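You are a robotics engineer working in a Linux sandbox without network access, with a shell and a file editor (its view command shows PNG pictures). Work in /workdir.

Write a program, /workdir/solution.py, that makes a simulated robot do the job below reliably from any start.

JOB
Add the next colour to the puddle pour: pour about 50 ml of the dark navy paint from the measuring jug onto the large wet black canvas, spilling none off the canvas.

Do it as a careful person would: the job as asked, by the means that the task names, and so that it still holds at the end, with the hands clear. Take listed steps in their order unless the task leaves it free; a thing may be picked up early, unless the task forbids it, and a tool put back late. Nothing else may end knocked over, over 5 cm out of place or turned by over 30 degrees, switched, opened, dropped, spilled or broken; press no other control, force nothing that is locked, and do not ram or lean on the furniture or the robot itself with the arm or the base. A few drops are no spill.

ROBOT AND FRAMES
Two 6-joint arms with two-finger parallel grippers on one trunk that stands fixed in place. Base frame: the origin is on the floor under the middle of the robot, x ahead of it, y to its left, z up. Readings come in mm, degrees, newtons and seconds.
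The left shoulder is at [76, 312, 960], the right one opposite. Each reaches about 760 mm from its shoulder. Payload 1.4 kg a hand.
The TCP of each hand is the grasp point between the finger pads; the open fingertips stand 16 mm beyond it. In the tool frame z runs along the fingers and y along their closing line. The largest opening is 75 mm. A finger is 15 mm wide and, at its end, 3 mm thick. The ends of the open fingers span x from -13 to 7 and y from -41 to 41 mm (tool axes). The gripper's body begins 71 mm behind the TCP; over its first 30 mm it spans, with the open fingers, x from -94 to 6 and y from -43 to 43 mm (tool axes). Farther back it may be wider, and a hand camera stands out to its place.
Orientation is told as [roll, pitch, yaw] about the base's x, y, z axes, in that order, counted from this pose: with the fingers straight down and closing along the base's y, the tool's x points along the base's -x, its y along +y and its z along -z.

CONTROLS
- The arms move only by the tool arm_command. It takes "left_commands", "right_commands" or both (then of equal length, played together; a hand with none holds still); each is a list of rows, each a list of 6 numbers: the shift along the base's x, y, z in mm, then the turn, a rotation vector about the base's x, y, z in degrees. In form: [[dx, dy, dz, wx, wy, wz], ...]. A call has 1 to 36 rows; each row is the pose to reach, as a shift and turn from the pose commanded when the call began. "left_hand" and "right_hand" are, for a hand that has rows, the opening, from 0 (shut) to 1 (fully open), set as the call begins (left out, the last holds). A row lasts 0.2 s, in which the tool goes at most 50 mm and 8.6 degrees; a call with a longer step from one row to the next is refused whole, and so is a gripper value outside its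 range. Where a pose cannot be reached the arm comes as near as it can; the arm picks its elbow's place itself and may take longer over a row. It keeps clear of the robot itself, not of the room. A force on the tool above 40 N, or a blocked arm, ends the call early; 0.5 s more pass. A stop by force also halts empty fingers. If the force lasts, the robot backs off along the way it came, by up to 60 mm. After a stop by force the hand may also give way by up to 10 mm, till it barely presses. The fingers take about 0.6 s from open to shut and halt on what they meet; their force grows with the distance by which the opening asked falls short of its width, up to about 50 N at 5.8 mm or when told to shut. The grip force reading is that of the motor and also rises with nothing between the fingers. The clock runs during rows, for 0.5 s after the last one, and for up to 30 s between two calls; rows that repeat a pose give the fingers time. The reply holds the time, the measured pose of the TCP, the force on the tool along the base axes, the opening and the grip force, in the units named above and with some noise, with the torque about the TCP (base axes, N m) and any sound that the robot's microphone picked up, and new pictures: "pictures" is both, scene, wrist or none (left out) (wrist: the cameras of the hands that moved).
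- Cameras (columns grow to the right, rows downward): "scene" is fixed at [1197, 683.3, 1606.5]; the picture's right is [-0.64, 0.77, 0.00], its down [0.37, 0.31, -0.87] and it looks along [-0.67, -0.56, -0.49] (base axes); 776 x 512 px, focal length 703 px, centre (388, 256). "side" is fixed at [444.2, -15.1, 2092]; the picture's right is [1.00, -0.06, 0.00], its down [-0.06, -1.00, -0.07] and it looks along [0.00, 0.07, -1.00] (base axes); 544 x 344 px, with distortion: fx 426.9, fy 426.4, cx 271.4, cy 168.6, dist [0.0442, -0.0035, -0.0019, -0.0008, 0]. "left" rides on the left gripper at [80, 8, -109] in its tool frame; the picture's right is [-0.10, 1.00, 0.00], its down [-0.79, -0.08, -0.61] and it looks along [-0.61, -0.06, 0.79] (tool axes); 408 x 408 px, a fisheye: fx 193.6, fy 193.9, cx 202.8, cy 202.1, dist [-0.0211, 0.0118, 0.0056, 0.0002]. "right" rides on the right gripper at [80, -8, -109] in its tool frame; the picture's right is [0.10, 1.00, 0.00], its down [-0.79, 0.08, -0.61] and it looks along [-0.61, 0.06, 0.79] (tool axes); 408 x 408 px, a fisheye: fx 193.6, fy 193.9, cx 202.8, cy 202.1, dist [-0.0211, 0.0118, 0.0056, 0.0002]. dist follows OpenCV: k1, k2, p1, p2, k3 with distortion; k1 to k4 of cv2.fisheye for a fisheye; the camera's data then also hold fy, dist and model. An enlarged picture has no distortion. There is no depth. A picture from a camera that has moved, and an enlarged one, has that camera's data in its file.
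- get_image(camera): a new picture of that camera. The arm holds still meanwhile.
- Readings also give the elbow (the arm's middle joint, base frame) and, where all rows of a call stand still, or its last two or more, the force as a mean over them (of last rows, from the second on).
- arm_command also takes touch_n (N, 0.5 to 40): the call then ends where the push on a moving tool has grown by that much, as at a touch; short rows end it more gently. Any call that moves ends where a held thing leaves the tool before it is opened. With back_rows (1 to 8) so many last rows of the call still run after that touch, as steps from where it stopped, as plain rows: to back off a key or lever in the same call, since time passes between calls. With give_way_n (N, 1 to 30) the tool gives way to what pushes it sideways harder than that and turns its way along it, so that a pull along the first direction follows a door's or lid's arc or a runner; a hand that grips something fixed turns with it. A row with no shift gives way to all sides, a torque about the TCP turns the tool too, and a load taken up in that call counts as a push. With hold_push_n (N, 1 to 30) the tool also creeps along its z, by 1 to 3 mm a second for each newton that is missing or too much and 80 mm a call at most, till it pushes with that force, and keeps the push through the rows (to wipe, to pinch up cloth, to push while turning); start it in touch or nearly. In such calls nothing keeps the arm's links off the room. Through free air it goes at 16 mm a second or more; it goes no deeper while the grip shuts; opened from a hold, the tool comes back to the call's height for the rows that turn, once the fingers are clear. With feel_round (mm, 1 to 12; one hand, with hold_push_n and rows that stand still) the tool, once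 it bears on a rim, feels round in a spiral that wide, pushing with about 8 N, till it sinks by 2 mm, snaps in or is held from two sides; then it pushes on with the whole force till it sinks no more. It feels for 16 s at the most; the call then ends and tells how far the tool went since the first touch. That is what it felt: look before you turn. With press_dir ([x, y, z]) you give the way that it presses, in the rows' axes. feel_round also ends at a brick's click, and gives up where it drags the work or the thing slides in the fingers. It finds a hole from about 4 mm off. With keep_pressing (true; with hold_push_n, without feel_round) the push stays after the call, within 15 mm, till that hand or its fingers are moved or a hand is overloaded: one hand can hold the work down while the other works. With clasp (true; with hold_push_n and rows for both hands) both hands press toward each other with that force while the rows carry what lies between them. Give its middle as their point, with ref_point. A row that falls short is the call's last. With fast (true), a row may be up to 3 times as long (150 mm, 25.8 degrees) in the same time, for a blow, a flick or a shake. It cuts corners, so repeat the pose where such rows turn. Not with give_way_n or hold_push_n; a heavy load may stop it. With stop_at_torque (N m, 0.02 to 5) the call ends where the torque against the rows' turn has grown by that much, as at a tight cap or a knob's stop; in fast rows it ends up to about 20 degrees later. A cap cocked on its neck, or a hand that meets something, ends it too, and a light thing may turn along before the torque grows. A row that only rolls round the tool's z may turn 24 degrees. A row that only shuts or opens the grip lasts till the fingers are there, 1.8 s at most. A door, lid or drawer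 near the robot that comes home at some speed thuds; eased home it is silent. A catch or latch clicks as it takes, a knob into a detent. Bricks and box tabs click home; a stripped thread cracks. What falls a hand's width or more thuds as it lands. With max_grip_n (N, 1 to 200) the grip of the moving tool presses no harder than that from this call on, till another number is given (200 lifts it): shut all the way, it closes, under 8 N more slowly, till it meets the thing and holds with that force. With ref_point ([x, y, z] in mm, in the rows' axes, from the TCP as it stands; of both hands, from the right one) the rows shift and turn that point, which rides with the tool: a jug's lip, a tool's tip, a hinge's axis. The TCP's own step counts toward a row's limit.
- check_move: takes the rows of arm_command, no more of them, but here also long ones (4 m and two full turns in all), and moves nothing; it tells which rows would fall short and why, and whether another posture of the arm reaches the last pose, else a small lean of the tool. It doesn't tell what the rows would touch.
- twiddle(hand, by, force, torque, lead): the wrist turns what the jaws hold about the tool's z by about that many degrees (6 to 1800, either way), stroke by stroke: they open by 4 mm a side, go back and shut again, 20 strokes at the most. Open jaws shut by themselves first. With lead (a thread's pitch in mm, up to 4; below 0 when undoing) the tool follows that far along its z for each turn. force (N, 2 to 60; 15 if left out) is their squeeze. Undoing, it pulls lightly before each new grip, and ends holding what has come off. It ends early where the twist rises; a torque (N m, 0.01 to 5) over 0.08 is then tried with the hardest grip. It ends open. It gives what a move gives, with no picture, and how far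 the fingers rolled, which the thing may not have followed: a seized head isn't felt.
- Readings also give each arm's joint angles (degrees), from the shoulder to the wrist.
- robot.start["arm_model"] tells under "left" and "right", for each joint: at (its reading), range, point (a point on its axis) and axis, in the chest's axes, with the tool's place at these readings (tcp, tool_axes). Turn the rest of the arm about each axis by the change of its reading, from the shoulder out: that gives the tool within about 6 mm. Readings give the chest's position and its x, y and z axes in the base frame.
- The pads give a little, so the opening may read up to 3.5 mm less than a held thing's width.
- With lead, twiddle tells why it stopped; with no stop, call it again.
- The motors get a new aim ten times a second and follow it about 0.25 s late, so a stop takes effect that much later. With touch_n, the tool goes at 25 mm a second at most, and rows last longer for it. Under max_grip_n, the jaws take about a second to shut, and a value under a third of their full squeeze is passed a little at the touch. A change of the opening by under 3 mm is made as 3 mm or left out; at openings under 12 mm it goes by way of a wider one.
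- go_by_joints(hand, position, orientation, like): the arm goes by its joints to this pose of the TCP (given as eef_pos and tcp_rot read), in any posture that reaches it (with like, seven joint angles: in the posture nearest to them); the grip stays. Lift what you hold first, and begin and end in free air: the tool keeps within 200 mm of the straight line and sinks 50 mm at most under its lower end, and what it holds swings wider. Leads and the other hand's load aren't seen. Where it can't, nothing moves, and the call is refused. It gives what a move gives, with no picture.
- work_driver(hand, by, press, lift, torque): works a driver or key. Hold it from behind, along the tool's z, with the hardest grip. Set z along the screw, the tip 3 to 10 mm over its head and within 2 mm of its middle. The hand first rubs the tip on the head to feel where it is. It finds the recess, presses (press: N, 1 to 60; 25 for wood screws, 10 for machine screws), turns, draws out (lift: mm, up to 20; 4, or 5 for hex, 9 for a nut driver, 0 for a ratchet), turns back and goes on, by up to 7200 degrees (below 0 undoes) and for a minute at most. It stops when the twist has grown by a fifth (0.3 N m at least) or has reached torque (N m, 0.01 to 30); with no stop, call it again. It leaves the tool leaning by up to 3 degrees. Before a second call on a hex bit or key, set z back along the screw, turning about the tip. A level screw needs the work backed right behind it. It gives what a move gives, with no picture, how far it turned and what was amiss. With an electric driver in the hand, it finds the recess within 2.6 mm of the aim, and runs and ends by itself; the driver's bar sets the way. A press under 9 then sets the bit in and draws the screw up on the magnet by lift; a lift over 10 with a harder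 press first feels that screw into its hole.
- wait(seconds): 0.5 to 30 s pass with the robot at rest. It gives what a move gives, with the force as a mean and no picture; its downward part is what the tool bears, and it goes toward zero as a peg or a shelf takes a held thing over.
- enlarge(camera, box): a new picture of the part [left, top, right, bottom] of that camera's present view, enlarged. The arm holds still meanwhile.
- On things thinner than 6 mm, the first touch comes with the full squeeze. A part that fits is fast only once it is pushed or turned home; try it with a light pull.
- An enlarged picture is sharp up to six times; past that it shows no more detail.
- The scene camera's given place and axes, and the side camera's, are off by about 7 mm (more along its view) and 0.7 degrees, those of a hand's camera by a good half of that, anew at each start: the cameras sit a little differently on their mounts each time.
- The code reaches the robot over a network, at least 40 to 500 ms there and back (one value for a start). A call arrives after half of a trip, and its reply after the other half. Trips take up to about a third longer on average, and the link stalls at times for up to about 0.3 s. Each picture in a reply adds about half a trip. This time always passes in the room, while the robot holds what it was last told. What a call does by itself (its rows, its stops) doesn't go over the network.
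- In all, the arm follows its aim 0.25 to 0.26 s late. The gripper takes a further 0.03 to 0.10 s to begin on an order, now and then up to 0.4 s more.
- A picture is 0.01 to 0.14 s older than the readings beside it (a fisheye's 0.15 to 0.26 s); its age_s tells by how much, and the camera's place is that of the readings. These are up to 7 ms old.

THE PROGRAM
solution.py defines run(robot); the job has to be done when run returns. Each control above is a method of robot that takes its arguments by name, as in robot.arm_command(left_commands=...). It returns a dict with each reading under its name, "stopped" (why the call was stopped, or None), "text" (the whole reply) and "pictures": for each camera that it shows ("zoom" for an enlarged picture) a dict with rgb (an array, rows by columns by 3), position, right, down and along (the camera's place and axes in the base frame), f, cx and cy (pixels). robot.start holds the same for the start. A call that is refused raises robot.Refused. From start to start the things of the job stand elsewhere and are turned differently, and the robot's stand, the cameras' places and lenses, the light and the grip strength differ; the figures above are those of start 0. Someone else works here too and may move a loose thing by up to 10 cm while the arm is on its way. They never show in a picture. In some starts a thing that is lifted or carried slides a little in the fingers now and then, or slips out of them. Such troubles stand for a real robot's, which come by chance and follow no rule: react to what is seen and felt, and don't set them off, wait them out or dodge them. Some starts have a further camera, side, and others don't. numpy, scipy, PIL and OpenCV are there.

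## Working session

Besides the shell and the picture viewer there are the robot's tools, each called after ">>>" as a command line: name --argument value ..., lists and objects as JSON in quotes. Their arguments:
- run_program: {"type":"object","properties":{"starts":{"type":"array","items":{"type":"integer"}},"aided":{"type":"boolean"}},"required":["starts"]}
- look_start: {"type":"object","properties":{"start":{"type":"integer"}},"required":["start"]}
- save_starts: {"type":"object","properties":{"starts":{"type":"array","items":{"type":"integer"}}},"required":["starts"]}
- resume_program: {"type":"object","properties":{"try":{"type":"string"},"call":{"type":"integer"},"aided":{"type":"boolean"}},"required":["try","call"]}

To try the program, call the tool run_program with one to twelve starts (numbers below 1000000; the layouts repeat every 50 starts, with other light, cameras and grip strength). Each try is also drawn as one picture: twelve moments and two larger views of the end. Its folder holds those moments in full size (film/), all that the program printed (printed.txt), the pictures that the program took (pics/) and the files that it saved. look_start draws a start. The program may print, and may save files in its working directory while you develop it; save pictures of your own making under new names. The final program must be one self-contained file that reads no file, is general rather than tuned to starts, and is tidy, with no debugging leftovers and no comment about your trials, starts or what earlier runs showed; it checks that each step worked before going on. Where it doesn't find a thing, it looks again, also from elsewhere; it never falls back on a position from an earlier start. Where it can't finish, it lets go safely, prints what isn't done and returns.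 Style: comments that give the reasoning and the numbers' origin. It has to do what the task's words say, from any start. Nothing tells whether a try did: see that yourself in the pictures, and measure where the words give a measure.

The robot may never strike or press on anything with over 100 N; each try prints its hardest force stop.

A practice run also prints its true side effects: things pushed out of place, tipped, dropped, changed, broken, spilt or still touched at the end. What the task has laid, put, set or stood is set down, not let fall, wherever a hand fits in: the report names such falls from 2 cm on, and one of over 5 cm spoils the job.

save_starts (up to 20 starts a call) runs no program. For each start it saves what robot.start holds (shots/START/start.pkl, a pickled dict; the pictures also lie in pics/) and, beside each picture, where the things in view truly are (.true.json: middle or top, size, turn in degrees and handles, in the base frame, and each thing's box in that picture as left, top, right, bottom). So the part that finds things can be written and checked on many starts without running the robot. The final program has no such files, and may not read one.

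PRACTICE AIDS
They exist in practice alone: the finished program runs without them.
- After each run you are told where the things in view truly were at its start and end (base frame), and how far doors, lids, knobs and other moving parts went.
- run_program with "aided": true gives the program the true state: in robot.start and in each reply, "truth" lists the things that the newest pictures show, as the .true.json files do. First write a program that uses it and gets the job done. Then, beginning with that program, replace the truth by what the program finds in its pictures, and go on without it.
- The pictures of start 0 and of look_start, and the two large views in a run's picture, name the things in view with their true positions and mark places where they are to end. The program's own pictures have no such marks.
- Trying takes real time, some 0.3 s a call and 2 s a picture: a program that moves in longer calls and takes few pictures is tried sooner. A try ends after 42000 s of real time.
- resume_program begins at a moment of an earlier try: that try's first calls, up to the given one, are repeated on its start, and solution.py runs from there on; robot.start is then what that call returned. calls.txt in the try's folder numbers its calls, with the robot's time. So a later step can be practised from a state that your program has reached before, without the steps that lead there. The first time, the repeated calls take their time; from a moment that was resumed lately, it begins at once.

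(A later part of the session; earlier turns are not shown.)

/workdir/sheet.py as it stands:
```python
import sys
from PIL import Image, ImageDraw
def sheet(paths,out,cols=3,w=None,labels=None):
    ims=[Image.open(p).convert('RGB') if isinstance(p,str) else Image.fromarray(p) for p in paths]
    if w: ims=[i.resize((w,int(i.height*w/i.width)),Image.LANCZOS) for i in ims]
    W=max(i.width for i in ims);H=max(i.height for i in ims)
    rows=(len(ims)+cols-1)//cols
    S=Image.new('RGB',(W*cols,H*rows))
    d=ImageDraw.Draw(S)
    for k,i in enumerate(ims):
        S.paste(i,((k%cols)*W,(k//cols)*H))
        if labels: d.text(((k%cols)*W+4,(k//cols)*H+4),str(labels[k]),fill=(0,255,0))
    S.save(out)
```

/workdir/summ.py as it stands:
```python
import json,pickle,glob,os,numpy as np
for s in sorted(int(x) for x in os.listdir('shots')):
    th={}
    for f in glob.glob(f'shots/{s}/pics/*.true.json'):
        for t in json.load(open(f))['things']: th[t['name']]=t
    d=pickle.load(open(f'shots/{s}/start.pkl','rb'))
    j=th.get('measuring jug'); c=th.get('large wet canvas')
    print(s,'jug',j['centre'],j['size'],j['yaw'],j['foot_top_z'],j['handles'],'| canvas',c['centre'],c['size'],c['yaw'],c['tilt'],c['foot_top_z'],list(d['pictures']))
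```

View /workdir/v/a.png

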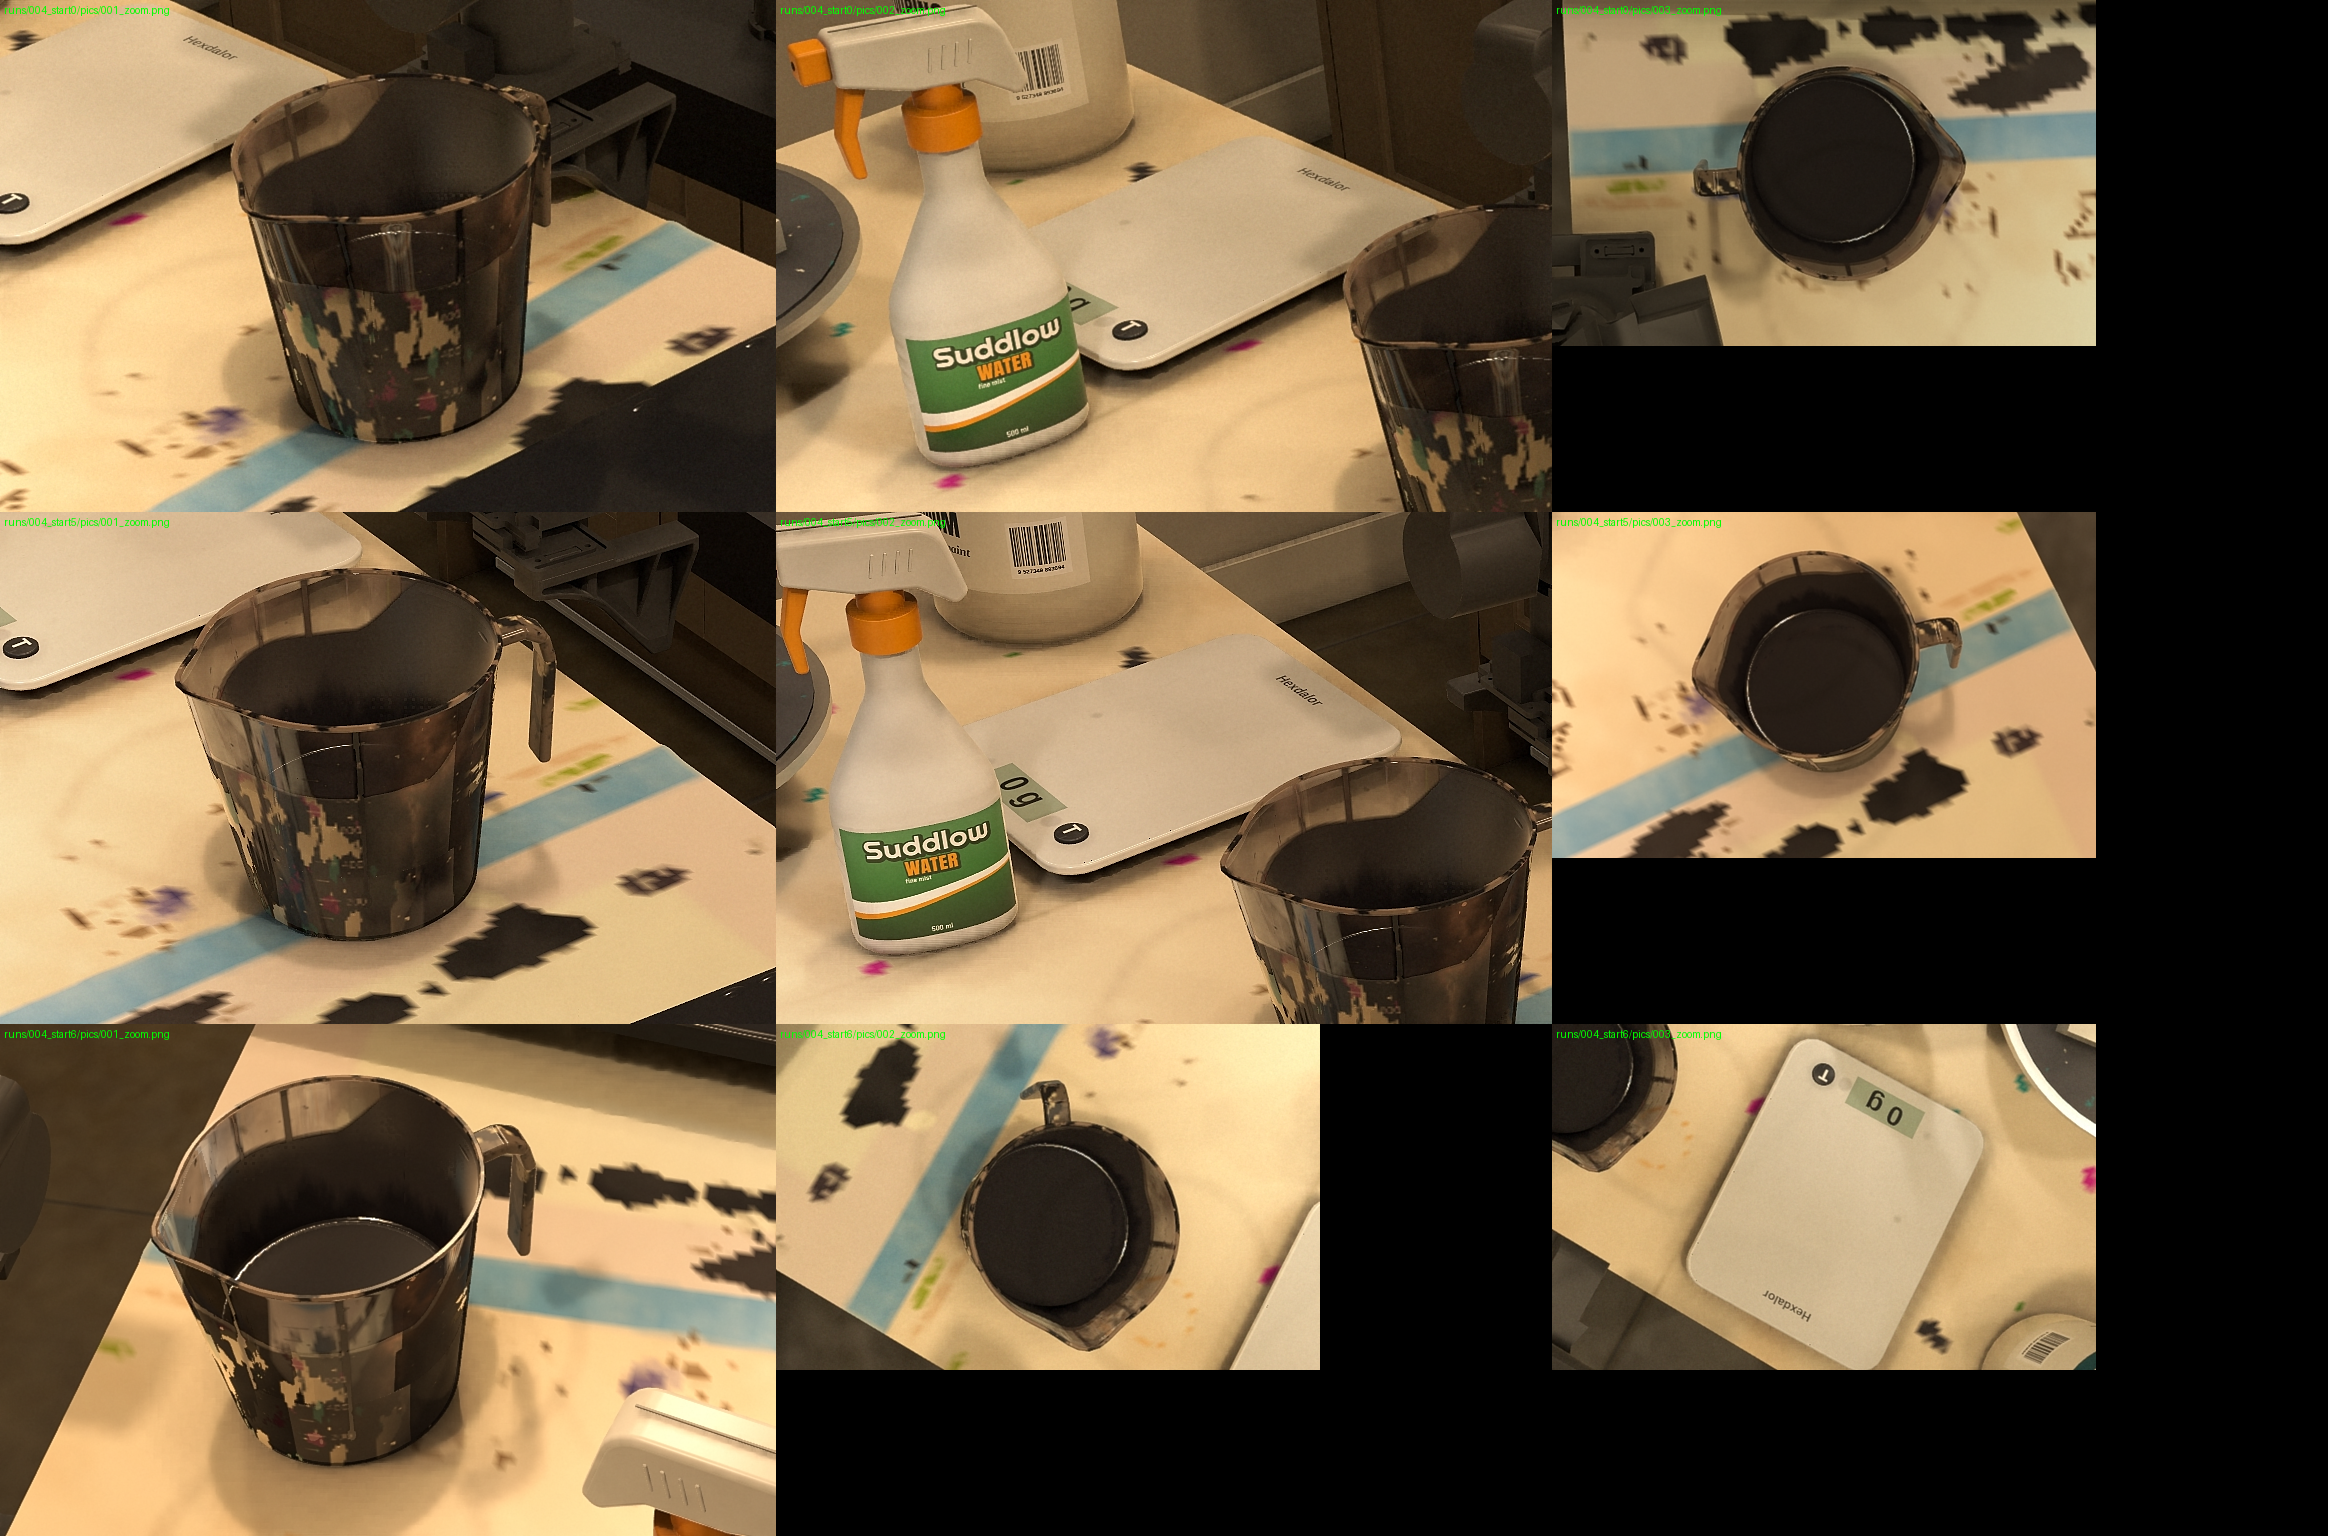

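```bash
cd /workdir && cat > k0.py <<'E'
import pickle,numpy as np
from scipy.spatial.transform import Rotation as Rot
np.set_printoptions(precision=2,suppress=True,linewidth=200)
def chain(m,q):
    R=np.eye(3);t=np.zeros(3);P=[];A=[]
    for a,p,q0,qq in zip(m['axis'],m['point'],m['at'],q):
        a=np.array(a);p=np.array(p)
        P.append(R@p+t);A.append(R@a)
        if np.linalg.norm(a)<.5: continue
        r=Rot.from_rotvec(a/np.linalg.norm(a)*np.radians(qq-q0)).as_matrix()
        t=t+R@(p-r@p);R=R@r
    return np.array(P),np.array(A),R@m['tcp']+t,R@np.array(m['tool_axes']).T
for s in (0,7,32):
    d=pickle.load(open(f'shots/{s}/start.pkl','rb'))
    for h in ('left','right'):
        P,A,t,R=chain(d['arm_model'][h],[0,0,0,90,0,90,0])
        if s==0 or h=='right': print(s,h,'\n',np.hstack([P,A]),t,R.T.ravel())
for s in range(50):
    d=pickle.load(open(f'shots/{s}/start.pkl','rb'))
    p=d['pictures']
    print(s,d['left_eef_pos'],d['right_eef_pos'],d['chest position'],p['scene']['position'],p['scene']['f'],p['side']['position'],p['side']['f'],p['right']['f'],p['right']['rgb'].shape[0],p['scene']['rgb'].shape[:2],p['side']['rgb'].shape[:2],p['scene'].get('model'))
E
python3 k0.py
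```

```text
0 left 
 [[ 60.   300.   -40.9    0.     0.    -1.  ]
 [ 80.04 299.95   0.    -0.     1.     0.  ]
 [ 80.04 299.95   0.     0.     0.     0.  ]
 [ 80.03 299.95 263.98  -0.     1.    -0.  ]
 [324.93 299.98 323.99  -0.     1.    -0.  ]
 [398.9  300.   363.61  -0.    -0.     1.  ]
 [434.23 300.   324.1   -1.    -0.    -0.  ]] [565.24 299.97 280.11] [ 0. -0. -1.  0.  1. -0.  1.  0.  0.]
0 right 
 [[  60.   -300.    -40.9     0.      0.      1.  ]
 [  79.96 -300.      0.      0.      1.      0.  ]
 [  79.96 -300.      0.      0.      0.      0.  ]
 [  80.   -299.96  264.04    0.      1.      0.  ]
 [ 325.08 -300.01  324.03    0.      1.     -0.  ]
 [ 399.04 -300.02  363.47   -0.      0.     -1.  ]
 [ 434.38 -300.05  323.97    1.      0.     -0.  ]] [ 565.35 -300.01  279.98] [-0. -0. -1. -0.  1. -0.  1.  0. -0.]
7 right 
 [[  60.   -300.    -40.9     0.      0.      1.  ]
 [  80.   -299.96    0.     -0.      1.      0.  ]
 [  80.   -299.96    0.      0.      0.      0.  ]
 [  79.99 -300.02  264.04   -0.      1.      0.  ]
 [ 325.02 -299.93  323.94   -0.      1.     -0.  ]
 [ 398.95 -300.05  363.41   -0.     -0.     -1.  ]
 [ 434.32 -300.03  323.99    1.     -0.     -0.  ]] [ 565.26 -300.01  279.91] [-0.  0. -1. -0.  1.  0.  1. -0. -0.]
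32 right 
 [[  60.   -300.    -40.9     0.      0.      1.  ]
 [  80.   -299.96    0.      0.      1.      0.  ]
 [  80.   -299.96    0.      0.      0.      0.  ]
 [  79.97 -299.96  264.04    0.      1.      0.  ]
 [ 324.94 -299.93  323.98    0.      1.     -0.  ]
 [ 398.88 -299.95  363.56    0.     -0.     -1.  ]
 [ 434.22 -300.01  323.96    1.      0.      0.  ]] [ 565.21 -300.01  280.05] [ 0. -0. -1. -0.  1. -0.  1.  0.  0.]
0 [237.6, 462.1, 1034.1] [300.6, -245.6, 884.4] [-0.1, 0.0, 960.1] [1197.   683.3 1606.5] 703.4 [ 444.2  -15.1 2092. ] 426.9 193.6 408 (512, 776) (344, 544) None
1 [305.3, 299.7, 884.9] [306.6, -300.2, 884.5] [-0.0, 0.1, 960.1] [ 978.5  695.5 1793.6] 703.4 [ 550.4 -173.3 2110.8] 361.0 193.6 408 (512, 776) (344, 544) None
2 [235.2, 461.1, 1033.9] [294.1, -559.6, 885.7] [-0.0, 0.1, 959.9] [ 193.2 -667.7 1942.7] 427.5 [ 940.1 -246.2 2169.2] 356.9 193.6 408 (512, 776) (344, 544) None
3 [302.8, 300.3, 888.7] [308.1, -302.5, 883.2] [0.0, 0.0, 960.0] [-320.7 1220.5 2121.9] 703.4 [ 535.7  423.9 2132.7] 422.3 193.6 408 (512, 776) (344, 544) None
4 [238.1, 461.0, 1033.8] [300.1, -246.5, 884.1] [-0.1, -0.1, 960.0] [ 955.2  982.2 2097. ] 703.4 [ 797.9  356.3 2085.5] 466.4 193.6 408 (512, 776) (344, 544) None
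5 [294.4, 376.3, 884.4] [304.3, -302.2, 883.8] [0.0, 0.0, 960.0] [1145.2  854.5 1732.4] 703.4 [ 595.8  184.2 2197. ] 429.0 193.6 408 (512, 776) (344, 544) None
6 [304.5, 299.1, 884.9] [306.3, -300.0, 884.4] [-0.2, -0.0, 960.0] [ 773.9 -835.9 1633.3] 597.5 [ 448.8   -8.8 2142.1] 388.3 193.6 408 (512, 776) (344, 544) None
7 [238.1, 461.7, 1034.4] [398.6, -299.7, 884.5] [0.2, 0.1, 960.2] [ -90.9 1080.2 2031.4] 647.4 [ 179.2   45.2 2272.8] 292.4 193.6 408 (512, 776) (344, 544) None
8 [305.9, 302.4, 885.4] [306.7, -299.4, 884.8] [-0.2, -0.1, 960.0] [  22.4  722.  1657.5] 525.5 [ 289.4  173.5 2113.3] 389.1 193.6 408 (512, 776) (344, 544) None
9 [306.5, 299.7, 885.7] [397.0, -300.7, 884.7] [0.2, 0.0, 960.0] [ 889.6  726.1 1832.2] 695.2 [ 429.7  -31.2 2082.9] 357.9 193.6 408 (512, 776) (344, 544) None
10 [304.4, 300.3, 888.1] [292.3, -378.0, 884.2] [0.3, 0.1, 960.0] [ 100.2  878.9 1641.2] 547.5 [ 485.3  190.8 2184.7] 324.7 193.6 408 (512, 776) (344, 544) None
11 [307.2, 299.6, 885.0] [306.2, -299.2, 884.8] [0.1, 0.0, 960.0] [ 405.3 -689.  2273. ] 703.4 [ 725.1  363.7 2148.7] 379.5 193.6 408 (512, 776) (344, 544) None
12 [308.0, 300.3, 885.4] [307.1, -302.0, 884.2] [-0.1, 0.1, 960.0] [1052.5  798.5 1739.8] 703.4 [ 706.1  -45.6 2142.2] 375.5 193.6 408 (512, 776) (344, 544) None
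13 [292.2, 378.3, 884.3] [303.0, -299.9, 884.4] [0.1, -0.1, 960.0] [1300.4  669.8 1672.2] 703.4 [ 455.1  165.  2147.7] 384.1 193.6 408 (512, 776) (344, 544) None
14 [236.6, 463.0, 1034.5] [397.1, -299.9, 885.3] [0.0, 0.1, 960.1] [ 753.  -429.9 1981.8] 616.0 [ 437.4  471.3 2096. ] 340.9 193.6 408 (512, 776) (344, 544) None
15 [238.2, 461.5, 1034.3] [302.9, -302.3, 884.2] [-0.2, 0.2, 959.9] [ 390.3  708.7 1933.5] 500.7 [ 270.6 -111.6 2073.3] 466.4 193.6 408 (512, 776) (344, 544) None
16 [302.7, 298.1, 1033.4] [236.4, -462.7, 1034.3] [0.1, -0.1, 960.0] [  94.7  626.7 1812.4] 514.8 [ 693.4   12.  2195. ] 419.3 193.6 408 (512, 776) (344, 544) None
17 [236.2, 463.0, 1034.9] [300.0, -246.4, 884.3] [-0.1, 0.2, 959.9] [  40.   781.9 2144.3] 694.5 [ 543.7 -238.3 2068. ] 405.1 193.6 408 (512, 776) (344, 544) None
18 [306.1, 299.9, 1033.2] [236.6, -462.7, 1034.4] [-0.2, 0.1, 960.2] [1286.3 -293.6 1880.2] 533.5 [ 697.  -363.8 2131.7] 274.5 193.6 408 (512, 776) (344, 544) None
19 [292.1, 377.7, 885.0] [292.3, -377.9, 884.4] [0.1, -0.1, 960.0] [ -76.7 -605.9 2153.6] 595.3 [ 542.4  384.  2119.5] 363.4 193.6 408 (512, 776) (344, 544) None
20 [293.7, 376.7, 886.8] [400.2, -303.6, 887.5] [0.1, -0.1, 960.0] [1409.8  600.8 1628.8] 703.4 [ 751.8  342.7 2128.7] 432.8 193.6 408 (512, 776) (344, 544) None
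21 [236.8, 459.9, 1033.8] [398.8, -297.1, 884.3] [0.1, -0.1, 960.0] [-298.   823.8 2106. ] 568.2 [ 701.2  714.5 2315.7] 396.7 193.6 408 (512, 776) (344, 544) None
22 [238.1, 461.2, 1034.1] [293.3, -375.8, 884.6] [-0.0, 0.3, 960.2] [1192.6  642.5 1832.7] 703.4 [ 847.7 -114.  2169.5] 297.0 193.6 408 (512, 776) (344, 544) None
23 [305.8, 297.8, 886.5] [397.6, -302.9, 885.7] [0.1, -0.1, 959.9] [ 150.8 -523.  2215.6] 622.0 [ 753.4  240.7 2124.4] 353.0 193.6 408 (512, 776) (344, 544) None
24 [307.3, 302.1, 884.6] [397.0, -302.3, 884.2] [-0.1, 0.1, 960.0] [ 147.5  693.8 1839.6] 502.3 [ 910.9  170.2 2184.1] 379.2 193.6 408 (512, 776) (344, 544) None
25 [236.8, 462.8, 1034.9] [305.6, -301.6, 884.1] [0.0, -0.0, 960.0] [-258.  1322.3 2173.7] 703.4 [ 778.8 -150.5 2118.3] 352.0 193.6 408 (512, 776) (344, 544) None
26 [306.5, 300.5, 884.4] [306.9, -299.9, 884.7] [0.1, -0.1, 960.0] [  69.9  698.8 1675.7] 524.5 [ 590.3  228.7 2154.7] 365.7 193.6 408 (512, 776) (344, 544) None
27 [302.5, 300.4, 889.9] [398.6, -300.6, 884.1] [0.1, 0.0, 959.9] [1768.7 -256.4 1846.1] 703.4 [ 360.7  268.6 2055. ] 337.5 193.6 408 (512, 776) (344, 544) None
28 [302.1, 300.2, 889.6] [398.5, -297.1, 885.7] [0.1, 0.1, 960.1] [1086.8 -718.5 2147. ] 703.4 [ 852.5  452.  2081.9] 395.3 193.6 408 (512, 776) (344, 544) None
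29 [303.0, 299.9, 891.1] [303.1, -299.8, 884.5] [0.1, -0.1, 960.0] [1345.6  687.  1631.1] 703.4 [ 776.   126.1 2170.2] 342.0 193.6 408 (512, 776) (344, 544) None
30 [236.8, 464.2, 1034.8] [299.2, -246.0, 883.7] [-0.1, -0.1, 959.9] [1429.8 -106.5 1661.1] 555.0 [ 749.4  490.5 2118.4] 466.4 193.6 408 (512, 776) (344, 544) None
31 [287.5, 376.4, 885.8] [299.6, -243.9, 884.3] [-0.2, -0.1, 960.0] [1408.4  534.4 1712.8] 703.4 [ 682.1 -194.7 2120.9] 386.1 193.6 408 (512, 776) (344, 544) None
32 [499.0, 299.3, 892.6] [496.3, -299.6, 1035.6] [0.1, -0.1, 960.1] [1271.6 -706.5 1930.8] 689.1 [ 504.1 -527.3 2279.3] 310.7 193.6 408 (512, 776) (344, 544) None
33 [307.8, 299.7, 886.9] [398.0, -297.8, 885.6] [0.0, -0.1, 960.1] [1499.6  217.5 1650.7] 606.5 [ 831.6  417.7 2073.2] 425.7 193.6 408 (512, 776) (344, 544) None
34 [306.8, 299.3, 884.8] [305.3, -300.4, 884.1] [-0.1, -0.2, 960.1] [1410.7 -444.4 1732.6] 545.0 [ 918.4  386.7 2146.5] 441.6 193.6 408 (512, 776) (344, 544) None
35 [298.2, 246.3, 884.5] [300.0, -246.1, 884.3] [-0.0, -0.0, 960.1] [ 760.2  843.9 1805. ] 622.8 [ 945.1  124.4 2114.7] 397.1 193.6 408 (512, 776) (344, 544) None
36 [306.2, 300.4, 1033.3] [237.2, -459.6, 1033.3] [0.0, 0.2, 960.0] [  39.5 -661.7 1772.9] 439.3 [ 265.6  183.9 2165.6] 293.8 193.6 408 (512, 776) (344, 544) None
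37 [302.1, 245.4, 887.3] [290.5, -377.2, 884.9] [0.0, 0.1, 960.0] [ 209.1  564.7 2004. ] 561.7 [ 669.5  199.4 2212.9] 336.3 193.6 408 (512, 776) (344, 544) None
38 [306.0, 298.3, 884.2] [305.6, -298.0, 884.3] [0.1, -0.1, 960.0] [ 125.3 -453.2 1820.9] 455.9 [ 657.7  293.4 2080.8] 377.6 193.6 408 (512, 776) (344, 544) None
39 [305.9, 297.5, 885.0] [306.0, -300.0, 884.5] [0.1, 0.0, 960.0] [ 328.   581.  1958.5] 583.9 [ 331.6 -182.3 2071.6] 329.5 193.6 408 (512, 776) (344, 544) None
40 [293.0, 378.1, 884.4] [299.7, -246.2, 883.9] [-0.2, -0.0, 960.0] [ 859.1  764.3 1941.2] 691.8 [ 324.2  330.3 2098.7] 341.1 193.6 408 (512, 776) (344, 544) None
41 [305.7, 300.7, 886.2] [397.9, -297.1, 885.7] [-0.0, -0.0, 959.9] [1104.5  732.2 1676.2] 703.4 [ 488.9  373.3 2045.5] 387.9 193.6 408 (512, 776) (344, 544) None
42 [298.3, 244.1, 885.6] [300.6, -246.3, 883.9] [-0.0, 0.1, 960.0] [  21.5  712.7 1713.8] 544.3 [ 750.8  -57.3 2170.4] 352.4 193.6 408 (512, 776) (344, 544) None
43 [305.3, 300.5, 888.2] [399.7, -298.9, 887.8] [0.0, 0.0, 959.9] [1499.2 -158.2 1641.9] 585.3 [ 812.5  444.  2101.6] 453.9 193.6 408 (512, 776) (344, 544) None
44 [305.2, 300.2, 885.2] [306.4, -300.1, 884.6] [0.1, 0.0, 959.9] [  -3.1  952.8 1930.5] 703.4 [ 512.5   -2.6 2155.8] 416.2 193.6 408 (512, 776) (344, 544) None
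45 [397.5, 303.0, 885.5] [396.1, -303.2, 884.2] [-0.1, -0.0, 959.9] [ 803.1 1017.  2133. ] 703.4 [ 519.8  310.8 2112.6] 313.8 193.6 408 (512, 776) (344, 544) None
46 [306.6, 302.3, 1032.9] [236.9, -462.9, 1034.5] [-0.1, 0.0, 960.1] [ 235.   595.2 1963.9] 489.7 [ 831.2  132.8 2176.3] 427.9 193.6 408 (512, 776) (344, 544) None
47 [302.8, 297.4, 890.1] [397.7, -300.6, 885.4] [-0.1, -0.1, 959.9] [1150.8  669.  1817.5] 703.4 [ 759.3  153.2 2140. ] 350.3 193.6 408 (512, 776) (344, 544) None
48 [237.0, 463.2, 1034.4] [397.9, -303.0, 886.0] [-0.1, -0.0, 959.9] [  28.1 -615.7 2170.5] 687.0 [ 764.3  -58.9 2147.6] 321.7 193.6 408 (512, 776) (344, 544) None
49 [299.5, 241.8, 886.3] [397.3, -302.9, 885.7] [0.1, 0.1, 960.0] [ 158.3  745.9 1690. ] 510.2 [ 799.4   16.2 2122. ] 353.0 193.6 408 (512, 776) (344, 544) None
```

```bash
cd /workdir
cat > kin.py <<'E'
import numpy as np
from scipy.spatial.transform import Rotation as Rot
def Rx(a): a=np.radians(a);c,s=np.cos(a),np.sin(a);return np.array([[1,0,0],[0,c,-s],[0,s,c]])
def Ry(a): a=np.radians(a);c,s=np.cos(a),np.sin(a);return np.array([[c,0,s],[0,1,0],[-s,0,c]])
def Rz(a): a=np.radians(a);c,s=np.cos(a),np.sin(a);return np.array([[c,-s,0],[s,c,0],[0,0,1]])
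DOWN=np.diag([-1.,1,-1])
def T(R=np.eye(3),p=(0,0,0)):
    M=np.eye(4);M[:3,:3]=R;M[:3,3]=p;return M
def inv(M): return T(M[:3,:3].T,-M[:3,:3].T@M[:3,3])
def read_pose(r,h):
    a=r[h+'_tcp_rot'];return T(Rz(a[2])@Ry(a[1])@Rx(a[0])@DOWN,r[h+'_eef_pos'])
BASE={'left':np.array([60.,300,960]),'right':np.array([60.,-300,960])}
L1,L2=264.,np.hypot(245,60);B2=np.degrees(np.arctan2(60,245))
FWD=np.array([[0,0,1.],[0,1,0],[-1,0,0]])
def fk(h,q):
    # q: yaw, shoulder, elbow, wrist pitch, wrist yaw (0 straight, + left), roll
    R=Rz(q[0]);p=BASE[h]+R@[20,0,0];R=R@Ry(q[1]);p=p+R@[0,0,264]
    R=R@Ry(q[2]-90);p=p+R@[245,0,60];R=R@Ry(q[3]);p=p+R@[74,0,0]
    R=R@Rz(q[4])@Rx(q[5]);p=p+R@[166.3,0,-44]
    return T(R@FWD,p)
def q_read(r,h):
    a=r[h+'_joint angles'];s=1 if h=='right' else -1
    return np.array([s*a[0],a[1],a[3],a[4],-s*(a[5]-90),s*a[6]])
LO=np.array([-140,-88,2,-88,-88,-118.]);HI=np.array([140,118,175,88,88,118.])
def ik(h,M):
    """vectorised: M (...,4,4) -> q (...,6), stretch (mm left)"""
    M=np.asarray(M);R=M[...,:3,:3];W=M[...,:3,3]-166.3*R[...,2]-44*R[...,0]-BASE[h]
    a=np.arctan2(W[...,1],W[...,0]);c,s=np.cos(a),np.sin(a)
    def loc(v): return c*v[...,0]+s*v[...,1],-s*v[...,0]+c*v[...,1],v[...,2]
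    zr,zy,zz=loc(R[...,2]);q5=np.arcsin(np.clip(zy,-1,1));pit=np.arctan2(-zz,zr)
    xr,xy,xz=loc(R[...,0]);yr,yy,yz=loc(R[...,1])
    ur,uz=np.sin(pit),np.cos(pit)
    q6=np.arctan2(yr*ur+yz*uz,-(xr*ur+xz*uz))
    r=np.hypot(W[...,0],W[...,1])-20-74*np.cos(pit);z=W[...,2]+74*np.sin(pit);d=np.hypot(r,z)
    bend=np.arccos(np.clip((d*d-L1*L1-L2*L2)/(2*L1*L2),-1,1))
    q2=np.arctan2(r,z)-np.arctan2(L2*np.sin(bend),L1+L2*np.cos(bend))
    q3=bend+np.radians(B2);q4=pit-q2-q3+np.pi/2
    q=np.degrees(np.stack([a,q2,q3,q4,q5,q6],-1));q[...,3]=(q[...,3]+180)%360-180
    return q,L1+L2-d
def margin(h,M):
    q,st=ik(h,M);return np.minimum(np.minimum(q-LO,HI-q).min(-1),st/2)
E
python3 - <<'E'
import pickle
from kin import *
np.set_printoptions(precision=2,suppress=True,linewidth=200)
for s in (0,2,32):
    d=pickle.load(open(f'shots/{s}/start.pkl','rb'))
    for h in('left','right'):
        q=q_read(d,h);M=read_pose(d,h);print(q,ik(h,M),fk(h,q)[:3,3]-M[:3,3])
q=np.array([20,30,70,-20,35,60.]);print(ik('left',fk('left',q)))
E
```

```text
[36.2  1.4 90.8 87.6  0.1 35.9] (array([36.16,  1.46, 90.73, 87.6 ,  0.1 , 35.86]), np.float64(112.08486458905747)) [-0.33 -0.03 -0.01]
[ 11.    7.6 118.7  53.3  -0.3  11. ] (array([ 10.98,   7.68, 118.61,  53.36,  -0.27,  10.98]), np.float64(201.29491662334584)) [-0.19 -0.   -0.04]
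[36.2  1.5 90.8 88.1  0.3 35.8] (array([36.15,  1.52, 90.85, 88.12,  0.35, 35.75]), np.float64(112.42176159178001)) [0.14 0.2  0.22]
[-43.2  26.5  93.4  60.    0.3 -43.1] (array([-43.13,  26.51,  93.38,  60.03,   0.21, -43.03]), np.float64(119.60094989772716)) [-0.12 -0.17 -0.06]
[-0.2 52.3 48.7 78.4  0.3  0.3] (array([-0.23, 52.32, 48.74, 78.44,  0.3 ,  0.27]), np.float64(23.851022226246187)) [0.35 0.27 0.25]
[ 0.2 21.1 68.7 61.6 -0.3 -0.2] (array([ 0.17, 21.04, 68.71, 61.56, -0.24, -0.29]), np.float64(58.18762448610369)) [-0.07  0.1  -0.48]
(array([ 20.,  30.,  70., -20.,  35.,  60.]), np.float64(60.90032488004101))
```

```bash
cd /workdir && cat > dev.py <<'E'
from kin import *
from PIL import Image
np.set_printoptions(precision=2,suppress=True,linewidth=200)
def between(A,B,mm=35,deg=6,ease=True):
    w=Rot.from_matrix(B[:3,:3]@A[:3,:3].T).as_rotvec();d=B[:3,3]-A[:3,3]
    n=max(np.linalg.norm(d)/mm,np.degrees(np.linalg.norm(w))/deg)
    n=max(1,int(np.ceil(n*(1.5 if ease else 1))))
    s=np.arange(1,n+1)/n
    if ease: s=s*s*(3-2*s)
    return [T(Rot.from_rotvec(w*t).as_matrix()@A[:3,:3],A[:3,3]+d*t) for t in s]
class Arm:
    def __init__(s,robot,h):
        s.robot=robot;s.h=h;s.r=robot.start;s.cmd=read_pose(s.r,h)
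    @property
    def pose(s): return read_pose(s.r,s.h)
    def play(s,poses,hand=None,verbose=True,**kw):
        for i in range(0,len(poses),36):
            part=poses[i:i+36]
            rows=[[float(x) for x in np.r_[P[:3,3]-s.cmd[:3,3],np.degrees(Rot.from_matrix(P[:3,:3]@s.cmd[:3,:3].T).as_rotvec())]] for P in part]
            a={s.h+'_commands':rows}
            if hand is not None: a[s.h+'_hand']=hand
            k=dict(kw)
            if i+36<len(poses): k.pop('pictures',None)
            s.r=s.robot.arm_command(**a,**k);s.cmd=part[-1]
            if s.r['stopped']: print('STOPPED',s.r['text']);break
        if verbose: s.show()
        return s.r
    def show(s,tag=''):
        r=s.r;h=s.h;P=s.pose
        print(tag,'t',r['clock'],'p',P[:3,3],'err',P[:3,3]-s.cmd[:3,3],np.degrees(Rot.from_matrix(P[:3,:3]@s.cmd[:3,:3].T).as_rotvec()),'F',r[h+'_contact_force'],r[h+'_ft_torque'],'w',r[h+'_gripper_width'],r[h+'_grip_force'],'q',q_read(r,h))
    def line(s,P,mm=35,deg=6,**kw): return s.play(between(s.cmd,P,mm,deg),**kw)
    def joint(s,P,**kw):
        a=ik(s.h,s.cmd)[0];b=ik(s.h,P)[0];n=int(max(2,np.abs(b-a).max()/2.5))
        return s.play([fk(s.h,a+(b-a)*t) for t in np.arange(1,n+1)/n],**kw)
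    def hold(s,n=3,**kw): return s.play([s.cmd]*n,**kw)
def up(P,z): return T(p=(0,0,z))@P
def zoom(robot,cam,pt,R,p=None):
    p=p or robot.start['pictures'][cam];d=np.array(pt)-p['position'];H,W=p['rgb'].shape[:2]
    z=d@p['along']; u=p['cx']+p['f']*d@p['right']/z; v=p['cy']+p['f']*d@p['down']/z; r=R*p['f']/z
    b=[max(0,int(u-r)),max(0,int(v-r)),min(W,int(u+r)),min(H,int(v+r))]
    try: return robot.enlarge(camera=cam,box=b)
    except robot.Refused as e: print('refused',e)
def truth(r): return {t['name']:t for t in r.get('truth',[])}
def jug_frame(t):
    return T(Rz(t['yaw']),np.array([*t['centre'][:2],t['foot_top_z'][0]])+Rz(t['yaw'])@[14.5,0,0])
def rim_grasp(psi,slant,side,depth=14,r=61.5,lean=7):
    # side=+1: jug lies to the tool's left (pinch on the right as seen along the heading)
    return T(Rz(psi))@T(Rz(90*side)@Rx(side*lean)@Ry(-slant)@DOWN,(r,0,124-depth))
E
cat > solution.py <<'E'
from dev import *
def run(robot):
    tr=truth(robot.start);J=jug_frame(tr['measuring jug']);A=Arm(robot,'right')
    G=rim_grasp(145,50,1);P=J@G;print(ik('right',P),ik('right',up(P,80)))
    print(A.line(T(Ry(-20)@DOWN,[270,A.cmd[1,3],1100]))['text'])
    A.joint(up(P,100),hand=0.45,pictures='wrist')
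    A.line(up(P,45),pictures='wrist')
    zoom(robot,'scene',P[:3,3],130);zoom(robot,'side',P[:3,3],130)
    A.line(P,mm=10,pictures='wrist')
    zoom(robot,'scene',P[:3,3],130);zoom(robot,'side',P[:3,3],130)
    r=A.hold(5,hand=0,pictures='both');print(truth(r).get('measuring jug'))
    zoom(robot,'scene',P[:3,3],130);zoom(robot,'side',P[:3,3],130)
    r=A.line(up(P,60),mm=10,pictures='both');print(truth(r).get('measuring jug'))
    zoom(robot,'scene',P[:3,3]+[0,0,40],130);zoom(robot,'side',P[:3,3]+[0,0,40],130)
    sc=np.array(tr['kitchen scale']['centre'])
    J2=T(Rz(tr['measuring jug']['yaw']-30),[sc[0]-25,sc[1],918])
    A.line(up(J2@G,42),mm=15,deg=3)
    r=A.line(up(J2@G,0),mm=8,pictures='both');print(truth(r).get('measuring jug'))
    r=A.hold(5,hand=.45,pictures='both');print(truth(r).get('measuring jug'))
    robot.wait(seconds=2)
    zoom(robot,'scene',sc,150);zoom(robot,'side',sc,150)
E
```

```text
(no output)
```

>>> run_program --starts '[2]' --aided true

```text
start 2: the program crashed; ended at 0 s after 0 calls; force stops 0; side effects: none; picture: runs/005_start2/film.png
truly, at the start (base frame, mm): measuring jug middle [513.0, -289.0, 962.0], turned 115.0 degrees; large wet canvas middle [656.0, 116.0, 925.0], turned 173.0 degrees; kitchen scale middle [525.0, -500.0, 909.0], turned 92.0 degrees; pouring medium jug middle [485.0, -725.0, 1007.0], turned 90.0 degrees; kitchen scale tare button middle [609.0, -442.0, 919.0], slid to -0.0 (shut 0.0, open 2.0); white paint cup middle [542.0, 546.0, 948.0], turned 90.0 degrees; pouring medium pump middle [508.0, -725.0, 1145.0], slid to -0.0 (shut 0.0, open 22.0); water spray bottle middle [700.0, -435.0, 1012.0], turned 165.0 degrees; magenta paint cup middle [659.0, 566.0, 947.0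], turned 90.0 degrees
truly, at the end (base frame, mm): measuring jug middle [513.0, -289.0, 962.0], turned 115.0 degrees; large wet canvas middle [656.0, 116.0, 925.0], turned 173.0 degrees; kitchen scale middle [525.0, -500.0, 909.0], turned 92.0 degrees; pouring medium jug middle [485.0, -725.0, 1007.0], turned 90.0 degrees; kitchen scale tare button middle [609.0, -442.0, 919.0], slid to -0.0 (shut 0.0, open 2.0); white paint cup middle [542.0, 546.0, 948.0], turned 90.0 degrees; pouring medium pump middle [508.0, -725.0, 1145.0], slid to -0.0 (shut 0.0, open 22.0); water spray bottle middle [700.0, -435.0, 1012.0], turned 165.0 degrees; magenta paint cup middle [659.0, 566.0, 947.0], turned 90.0 degrees
truly, parts that move: kitchen scale tare button slides from 0 (shut) to 2 (open) mm: -0 at the start, -0 to -0 on the way, -0 at the end; pouring medium pump slides from 0 (shut) to 22 (open) mm: -0 at the start, -0 to -0 on the way, -0 at the end
Traceback (most recent call last):
  File "solution.py", line 1, in <module>
    from dev import *
ModuleNotFoundError: No module named 'dev'
```

```bash
cd /workdir && mv solution.py e1.py && cat > mk.sh <<'E'
#!/bin/bash
# usage: mk.sh a.py b.py ... -> solution.py
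cat "$@" | grep -v -E '^from (kin|dev|vis) import' > solution.py
E
chmod +x mk.sh && ./mk.sh kin.py dev.py e1.py
```

```text
(no output)
```

>>> run_program --starts '[2]' --aided true

```text
start 2: the program ran to its end; ended at 30 s after 20 calls; force stops 0; side effects: none; picture: runs/006_start2/film.png
truly, at the start (base frame, mm): measuring jug middle [513.0, -289.0, 962.0], turned 115.0 degrees; large wet canvas middle [656.0, 116.0, 925.0], turned 173.0 degrees; kitchen scale middle [525.0, -500.0, 909.0], turned 92.0 degrees; pouring medium jug middle [485.0, -725.0, 1007.0], turned 90.0 degrees; kitchen scale tare button middle [609.0, -442.0, 919.0], slid to -0.0 (shut 0.0, open 2.0); white paint cup middle [542.0, 546.0, 948.0], turned 90.0 degrees; pouring medium pump middle [508.0, -725.0, 1145.0], slid to -0.0 (shut 0.0, open 22.0); water spray bottle middle [700.0, -435.0, 1012.0], turned 165.0 degrees; magenta paint cup middle [659.0, 566.0, 947.0], turned 90.0 degrees
truly, at the end (base frame, mm): measuring jug middle [500.0, -512.0, 980.0], turned 85.0 degrees; large wet canvas middle [656.0, 116.0, 925.0], turned 173.0 degrees; kitchen scale middle [525.0, -500.0, 909.0], turned 92.0 degrees; pouring medium jug middle [485.0, -725.0, 1007.0], turned 90.0 degrees; kitchen scale tare button middle [609.0, -442.0, 919.0], slid to -0.0 (shut 0.0, open 2.0); pouring medium pump middle [508.0, -725.0, 1145.0], slid to -0.0 (shut 0.0, open 22.0); water spray bottle middle [700.0, -435.0, 1012.0], turned 165.0 degrees; water spray bottle trigger middle [730.0, -443.0, 1080.0], turned to -0.0 degrees (shut 0.0, open 20.0); white paint cup middle [542.0, 546.0, 948.0], turned 90.0 degrees; small wet canvas middle [805.0, -625.0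, 979.0], turned 98.0 degrees; spinner plate middle [805.0, -625.0, 964.0], turned to -0.0 degrees (shut 0.0, open 360.0); paint spinner middle [805.0, -625.0, 925.0], turned 90.0 degrees; magenta paint cup middle [659.0, 566.0, 947.0], turned 90.0 degrees
truly, parts that move: kitchen scale tare button slides from 0 (shut) to 2 (open) mm: -0 at the start, -0 to -0 on the way, -0 at the end; pouring medium pump slides from 0 (shut) to 22 (open) mm: -0 at the start, -0 to -0 on the way, -0 at the end; water spray bottle trigger turns from 0 (shut) to 20 (open) degrees: -0 at the start, -0 to -0 on the way, -0 at the end; spinner plate turns from 0 (shut) to 360 (open) degrees: -0 at the start, -0 to -0 on the way, -0 at the end
th: 75.0
right_grip_force: 0.0
right_joint angles: [-51.4, 14.2, 0.0, 68.0, 87.4, 76.8, -49.8]
right_elbow: [112.9, -366.0, 1215.9]
right hand out of reach, approached as far as the arm can: row 8 (row 8: joint 4 at its end (1 is at the shoulder); short by 8.0 mm and 1.0 degrees)
right joints allow a turn about the tool's z of: [10.0, -60.0]
chest position: [-0.0, 0.1, 959.9]
chest axes: [[1.0, 0.0, 0.0], [0.0, 1.0, 0.0], [0.0, 0.0, 1.0]]
 t 7.5 p [ 500.  -337.7 1075.4] err [  3.81  -1.28 -34.6 ] [0.59 3.38 0.13] F [5.0, -1.6, 4.3] [-0.03, 0.09, 0.06] w 34.0 0.1 q [-6.4  6.2 86.5 40.4  2.   7.7]
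 t 8.8 p [ 501.6 -336.6 1022.2] err [  5.41  -0.18 -32.8 ] [0.66 3.14 0.28] F [5.1, -0.7, 2.8] [0.02, 0.1, 0.03] w 34.0 0.1 q [-6.3  5.3 99.7 27.9  2.   7.8]
 t 11.4 p [ 501.2 -337.1  985.7] err [  5.01  -0.68 -24.3 ] [0.45 2.06 0.23] F [3.2, 0.2, 3.6] [0.15, 0.16, 0.11] w 34.0 0.1 q [ -6.3   5.2 108.7  17.8   2.    7.7]
 t 13.8 p [ 502.2 -338.1  988.3] err [  6.01  -1.68 -21.7 ] [-0.37  1.47  0.45] F [1.8, -1.6, 5.4] [-0.01, 0.49, 0.09] w 9.4 52.0 q [ -6.3   5.  108.7  17.4   1.7   7. ]
{'name': 'measuring jug', 'centre': [512.0, -292.0, 964.0], 'size': [162.0, 133.0, 124.0], 'yaw': 117.0, 'tilt': 3, 'foot_top_z': [897.0, 1032.0], 'handles': [[545.0, -360.0, 972.0]]}
 t 16.8 p [ 482.6 -339.3 1012.4] err [-13.59  -2.88 -57.6 ] [-0.61  8.52  0.08] F [-4.9, -0.2, -8.1] [-0.27, -0.05, 0.01] w 8.8 52.5 q [-6.2  5.3 99.1 33.8  0.5  6.7]
{'name': 'measuring jug', 'centre': [491.0, -294.0, 988.0], 'size': [162.0, 133.0, 124.0], 'yaw': 114.0, 'tilt': 6, 'foot_top_z': [916.0, 1060.0], 'handles': [[523.0, -363.0, 991.0]]}
 t 22.4 p [ 448.2 -541.7 1011.9] err [-12.27   5.41 -58.1 ] [2.97 8.01 0.45] F [-4.5, 2.8, -7.0] [-0.32, 0.11, 0.05] w 8.8 51.9 q [-31.8  12.3  91.1  34.6  -2.6   9.1]
 t 24.7 p [ 462.9 -550.5 1007.1] err [  2.43  -3.39 -20.9 ] [-0.44  1.93  0.39] F [1.7, -1.9, 6.1] [0.09, 0.47, 0.06] w 8.8 52.3 q [-31.9  11.   97.6  22.4  -2.4   9.2]
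{'name': 'measuring jug', 'centre': [499.0, -513.0, 983.0], 'size': [162.0, 133.0, 124.0], 'yaw': 85.0, 'tilt': 5, 'foot_top_z': [914.0, 1053.0], 'handles': [[491.0, -588.0, 990.0]]}
 t 26.7 p [ 464.9 -549.3 1007.7] err [  4.43  -2.19 -20.3 ] [0.08 1.24 0.37] F [1.6, -1.3, 3.8] [0.06, 0.18, 0.04] w 33.8 0.2 q [-31.9  11.   97.7  22.1  -1.9   9.9]
{'name': 'measuring jug', 'centre': [500.0, -512.0, 980.0], 'size': [162.0, 133.0, 124.0], 'yaw': 85.0, 'tilt': 0, 'foot_top_z': [918.0, 1042.0], 'handles': [[494.0, -587.0, 990.0]]}
```

```bash
cd /workdir; head -c 1500 runs/006_start2/printed.txt; ls runs/006_start2/pics | grep png | tr '\n' ' '; cat runs/006_start2/calls.txt; python3 -c "
from sheet import *
import glob
f=sorted(glob.glob('runs/006_*/pics/*zoom*.png'))
sheet(f,'v/a.png',4,480,[x[-12:] for x in f])
f=sorted(glob.glob('runs/006_*/pics/*right*.png'))
sheet(f,'v/b.png',4,408,[x[-13:] for x in f])
"
```

```text
(array([ -6.14,   2.13, 107.79,  19.75,   1.52,   7.84]), np.float64(164.1511064578998)) (array([-6.14,  3.04, 88.56, 38.06,  1.52,  7.84]), np.float64(106.05504560938772))
 t 2.2 p [ 273.  -559.  1064.1] err [  3.    0.6 -35.9] [ 0.39  3.2  -0.37] F [4.6, -3.0, 1.9] [0.0, 0.07, -0.06] w 75.0 0.0 q [-51.4  14.2  68.   87.4  13.2 -49.8]
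clock: 2.2
left_eef_pos: [235.2, 461.1, 1033.9]
left_tcp_rot: [0.0, 0.6, 0.4]
left_contact_force: [0.5, -0.4, -0.7]
left_ft_torque: [-0.01, 0.0, -0.02]
left_gripper_width: 75.0
left_grip_force: 0.1
left_joint angles: [-36.2, 1.5, 0.0, 90.8, 88.1, 90.3, -35.8]
left_elbow: [81.9, 315.9, 1224.1]
right_eef_pos: [273.0, -559.0, 1064.1]
right_tcp_rot: [0.4, -16.8, -0.5]
right_contact_force: [4.6, -3.0, 1.9]
right_ft_torque: [0.0, 0.07, -0.06]
right_gripper_width: 75.0
right_grip_force: 0.0
right_joint angles: [-51.4, 14.2, 0.0, 68.0, 87.4, 76.8, -49.8]
right_elbow: [112.9, -366.0, 1215.9]
right hand out of reach, approached as far as the arm can: row 8 (row 8: joint 4 at its end (1 is at the shoulder); short by 8.0 mm and 1.0 degrees)
right joints allow a turn about the tool's z of: [10.0, -60.0]
chest position: [-0.0, 0.1, 959.9]
chest axes: [[1.0, 0.0, 0.0], [0.0, 1.0, 0.0], [0.0, 0.0, 1.0]]
 t 7.5 p [ 500.  -337.7 1075.4] err [  3.81  -1.28 -34.6 ] [0.59 3.38 0.13] F [5.0, -1.6, 4.3] [-0.03, 0.09, 0.06] w 34.0 0.1 q [-6.4  6.2 86.5 40.4  2.   7.7]
 t 8.8 p [ 501.6 -336.6 1022.2] err [  5.41  -0.18 -32.8 ] [0.66 3.14 0.28] F [5.1, -0.7, 2.8] [0.02,000_left.png 000_right.png 000_scene.png 000_side.png 002_right.png 004_right.png 005_zoom.png 006_zoom.png 007_right.png 008_zoom.png 009_zoom.png 010_right.png 010_scene.png 011_zoom.png 012_zoom.png 013_right.png 013_scene.png 014_zoom.png 015_zoom.png 018_right.png 018_scene.png 019_right.png 019_scene.png 021_zoom.png 022_zoom.png 1 2.2 s arm_command
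2 7.5 s arm_command
3 8.8 s arm_command
4 9.0 s enlarge
5 9.2 s enlarge
6 11.4 s arm_command
7 11.6 s enlarge
8 11.8 s enlarge
9 13.8 s arm_command
10 14.1 s enlarge
11 14.3 s enlarge
12 16.8 s arm_command
13 17.1 s enlarge
14 17.3 s enlarge
15 22.4 s arm_command
16 24.7 s arm_command
17 26.7 s arm_command
18 29.5 s wait
19 29.7 s enlarge
20 29.9 s enlarge
```

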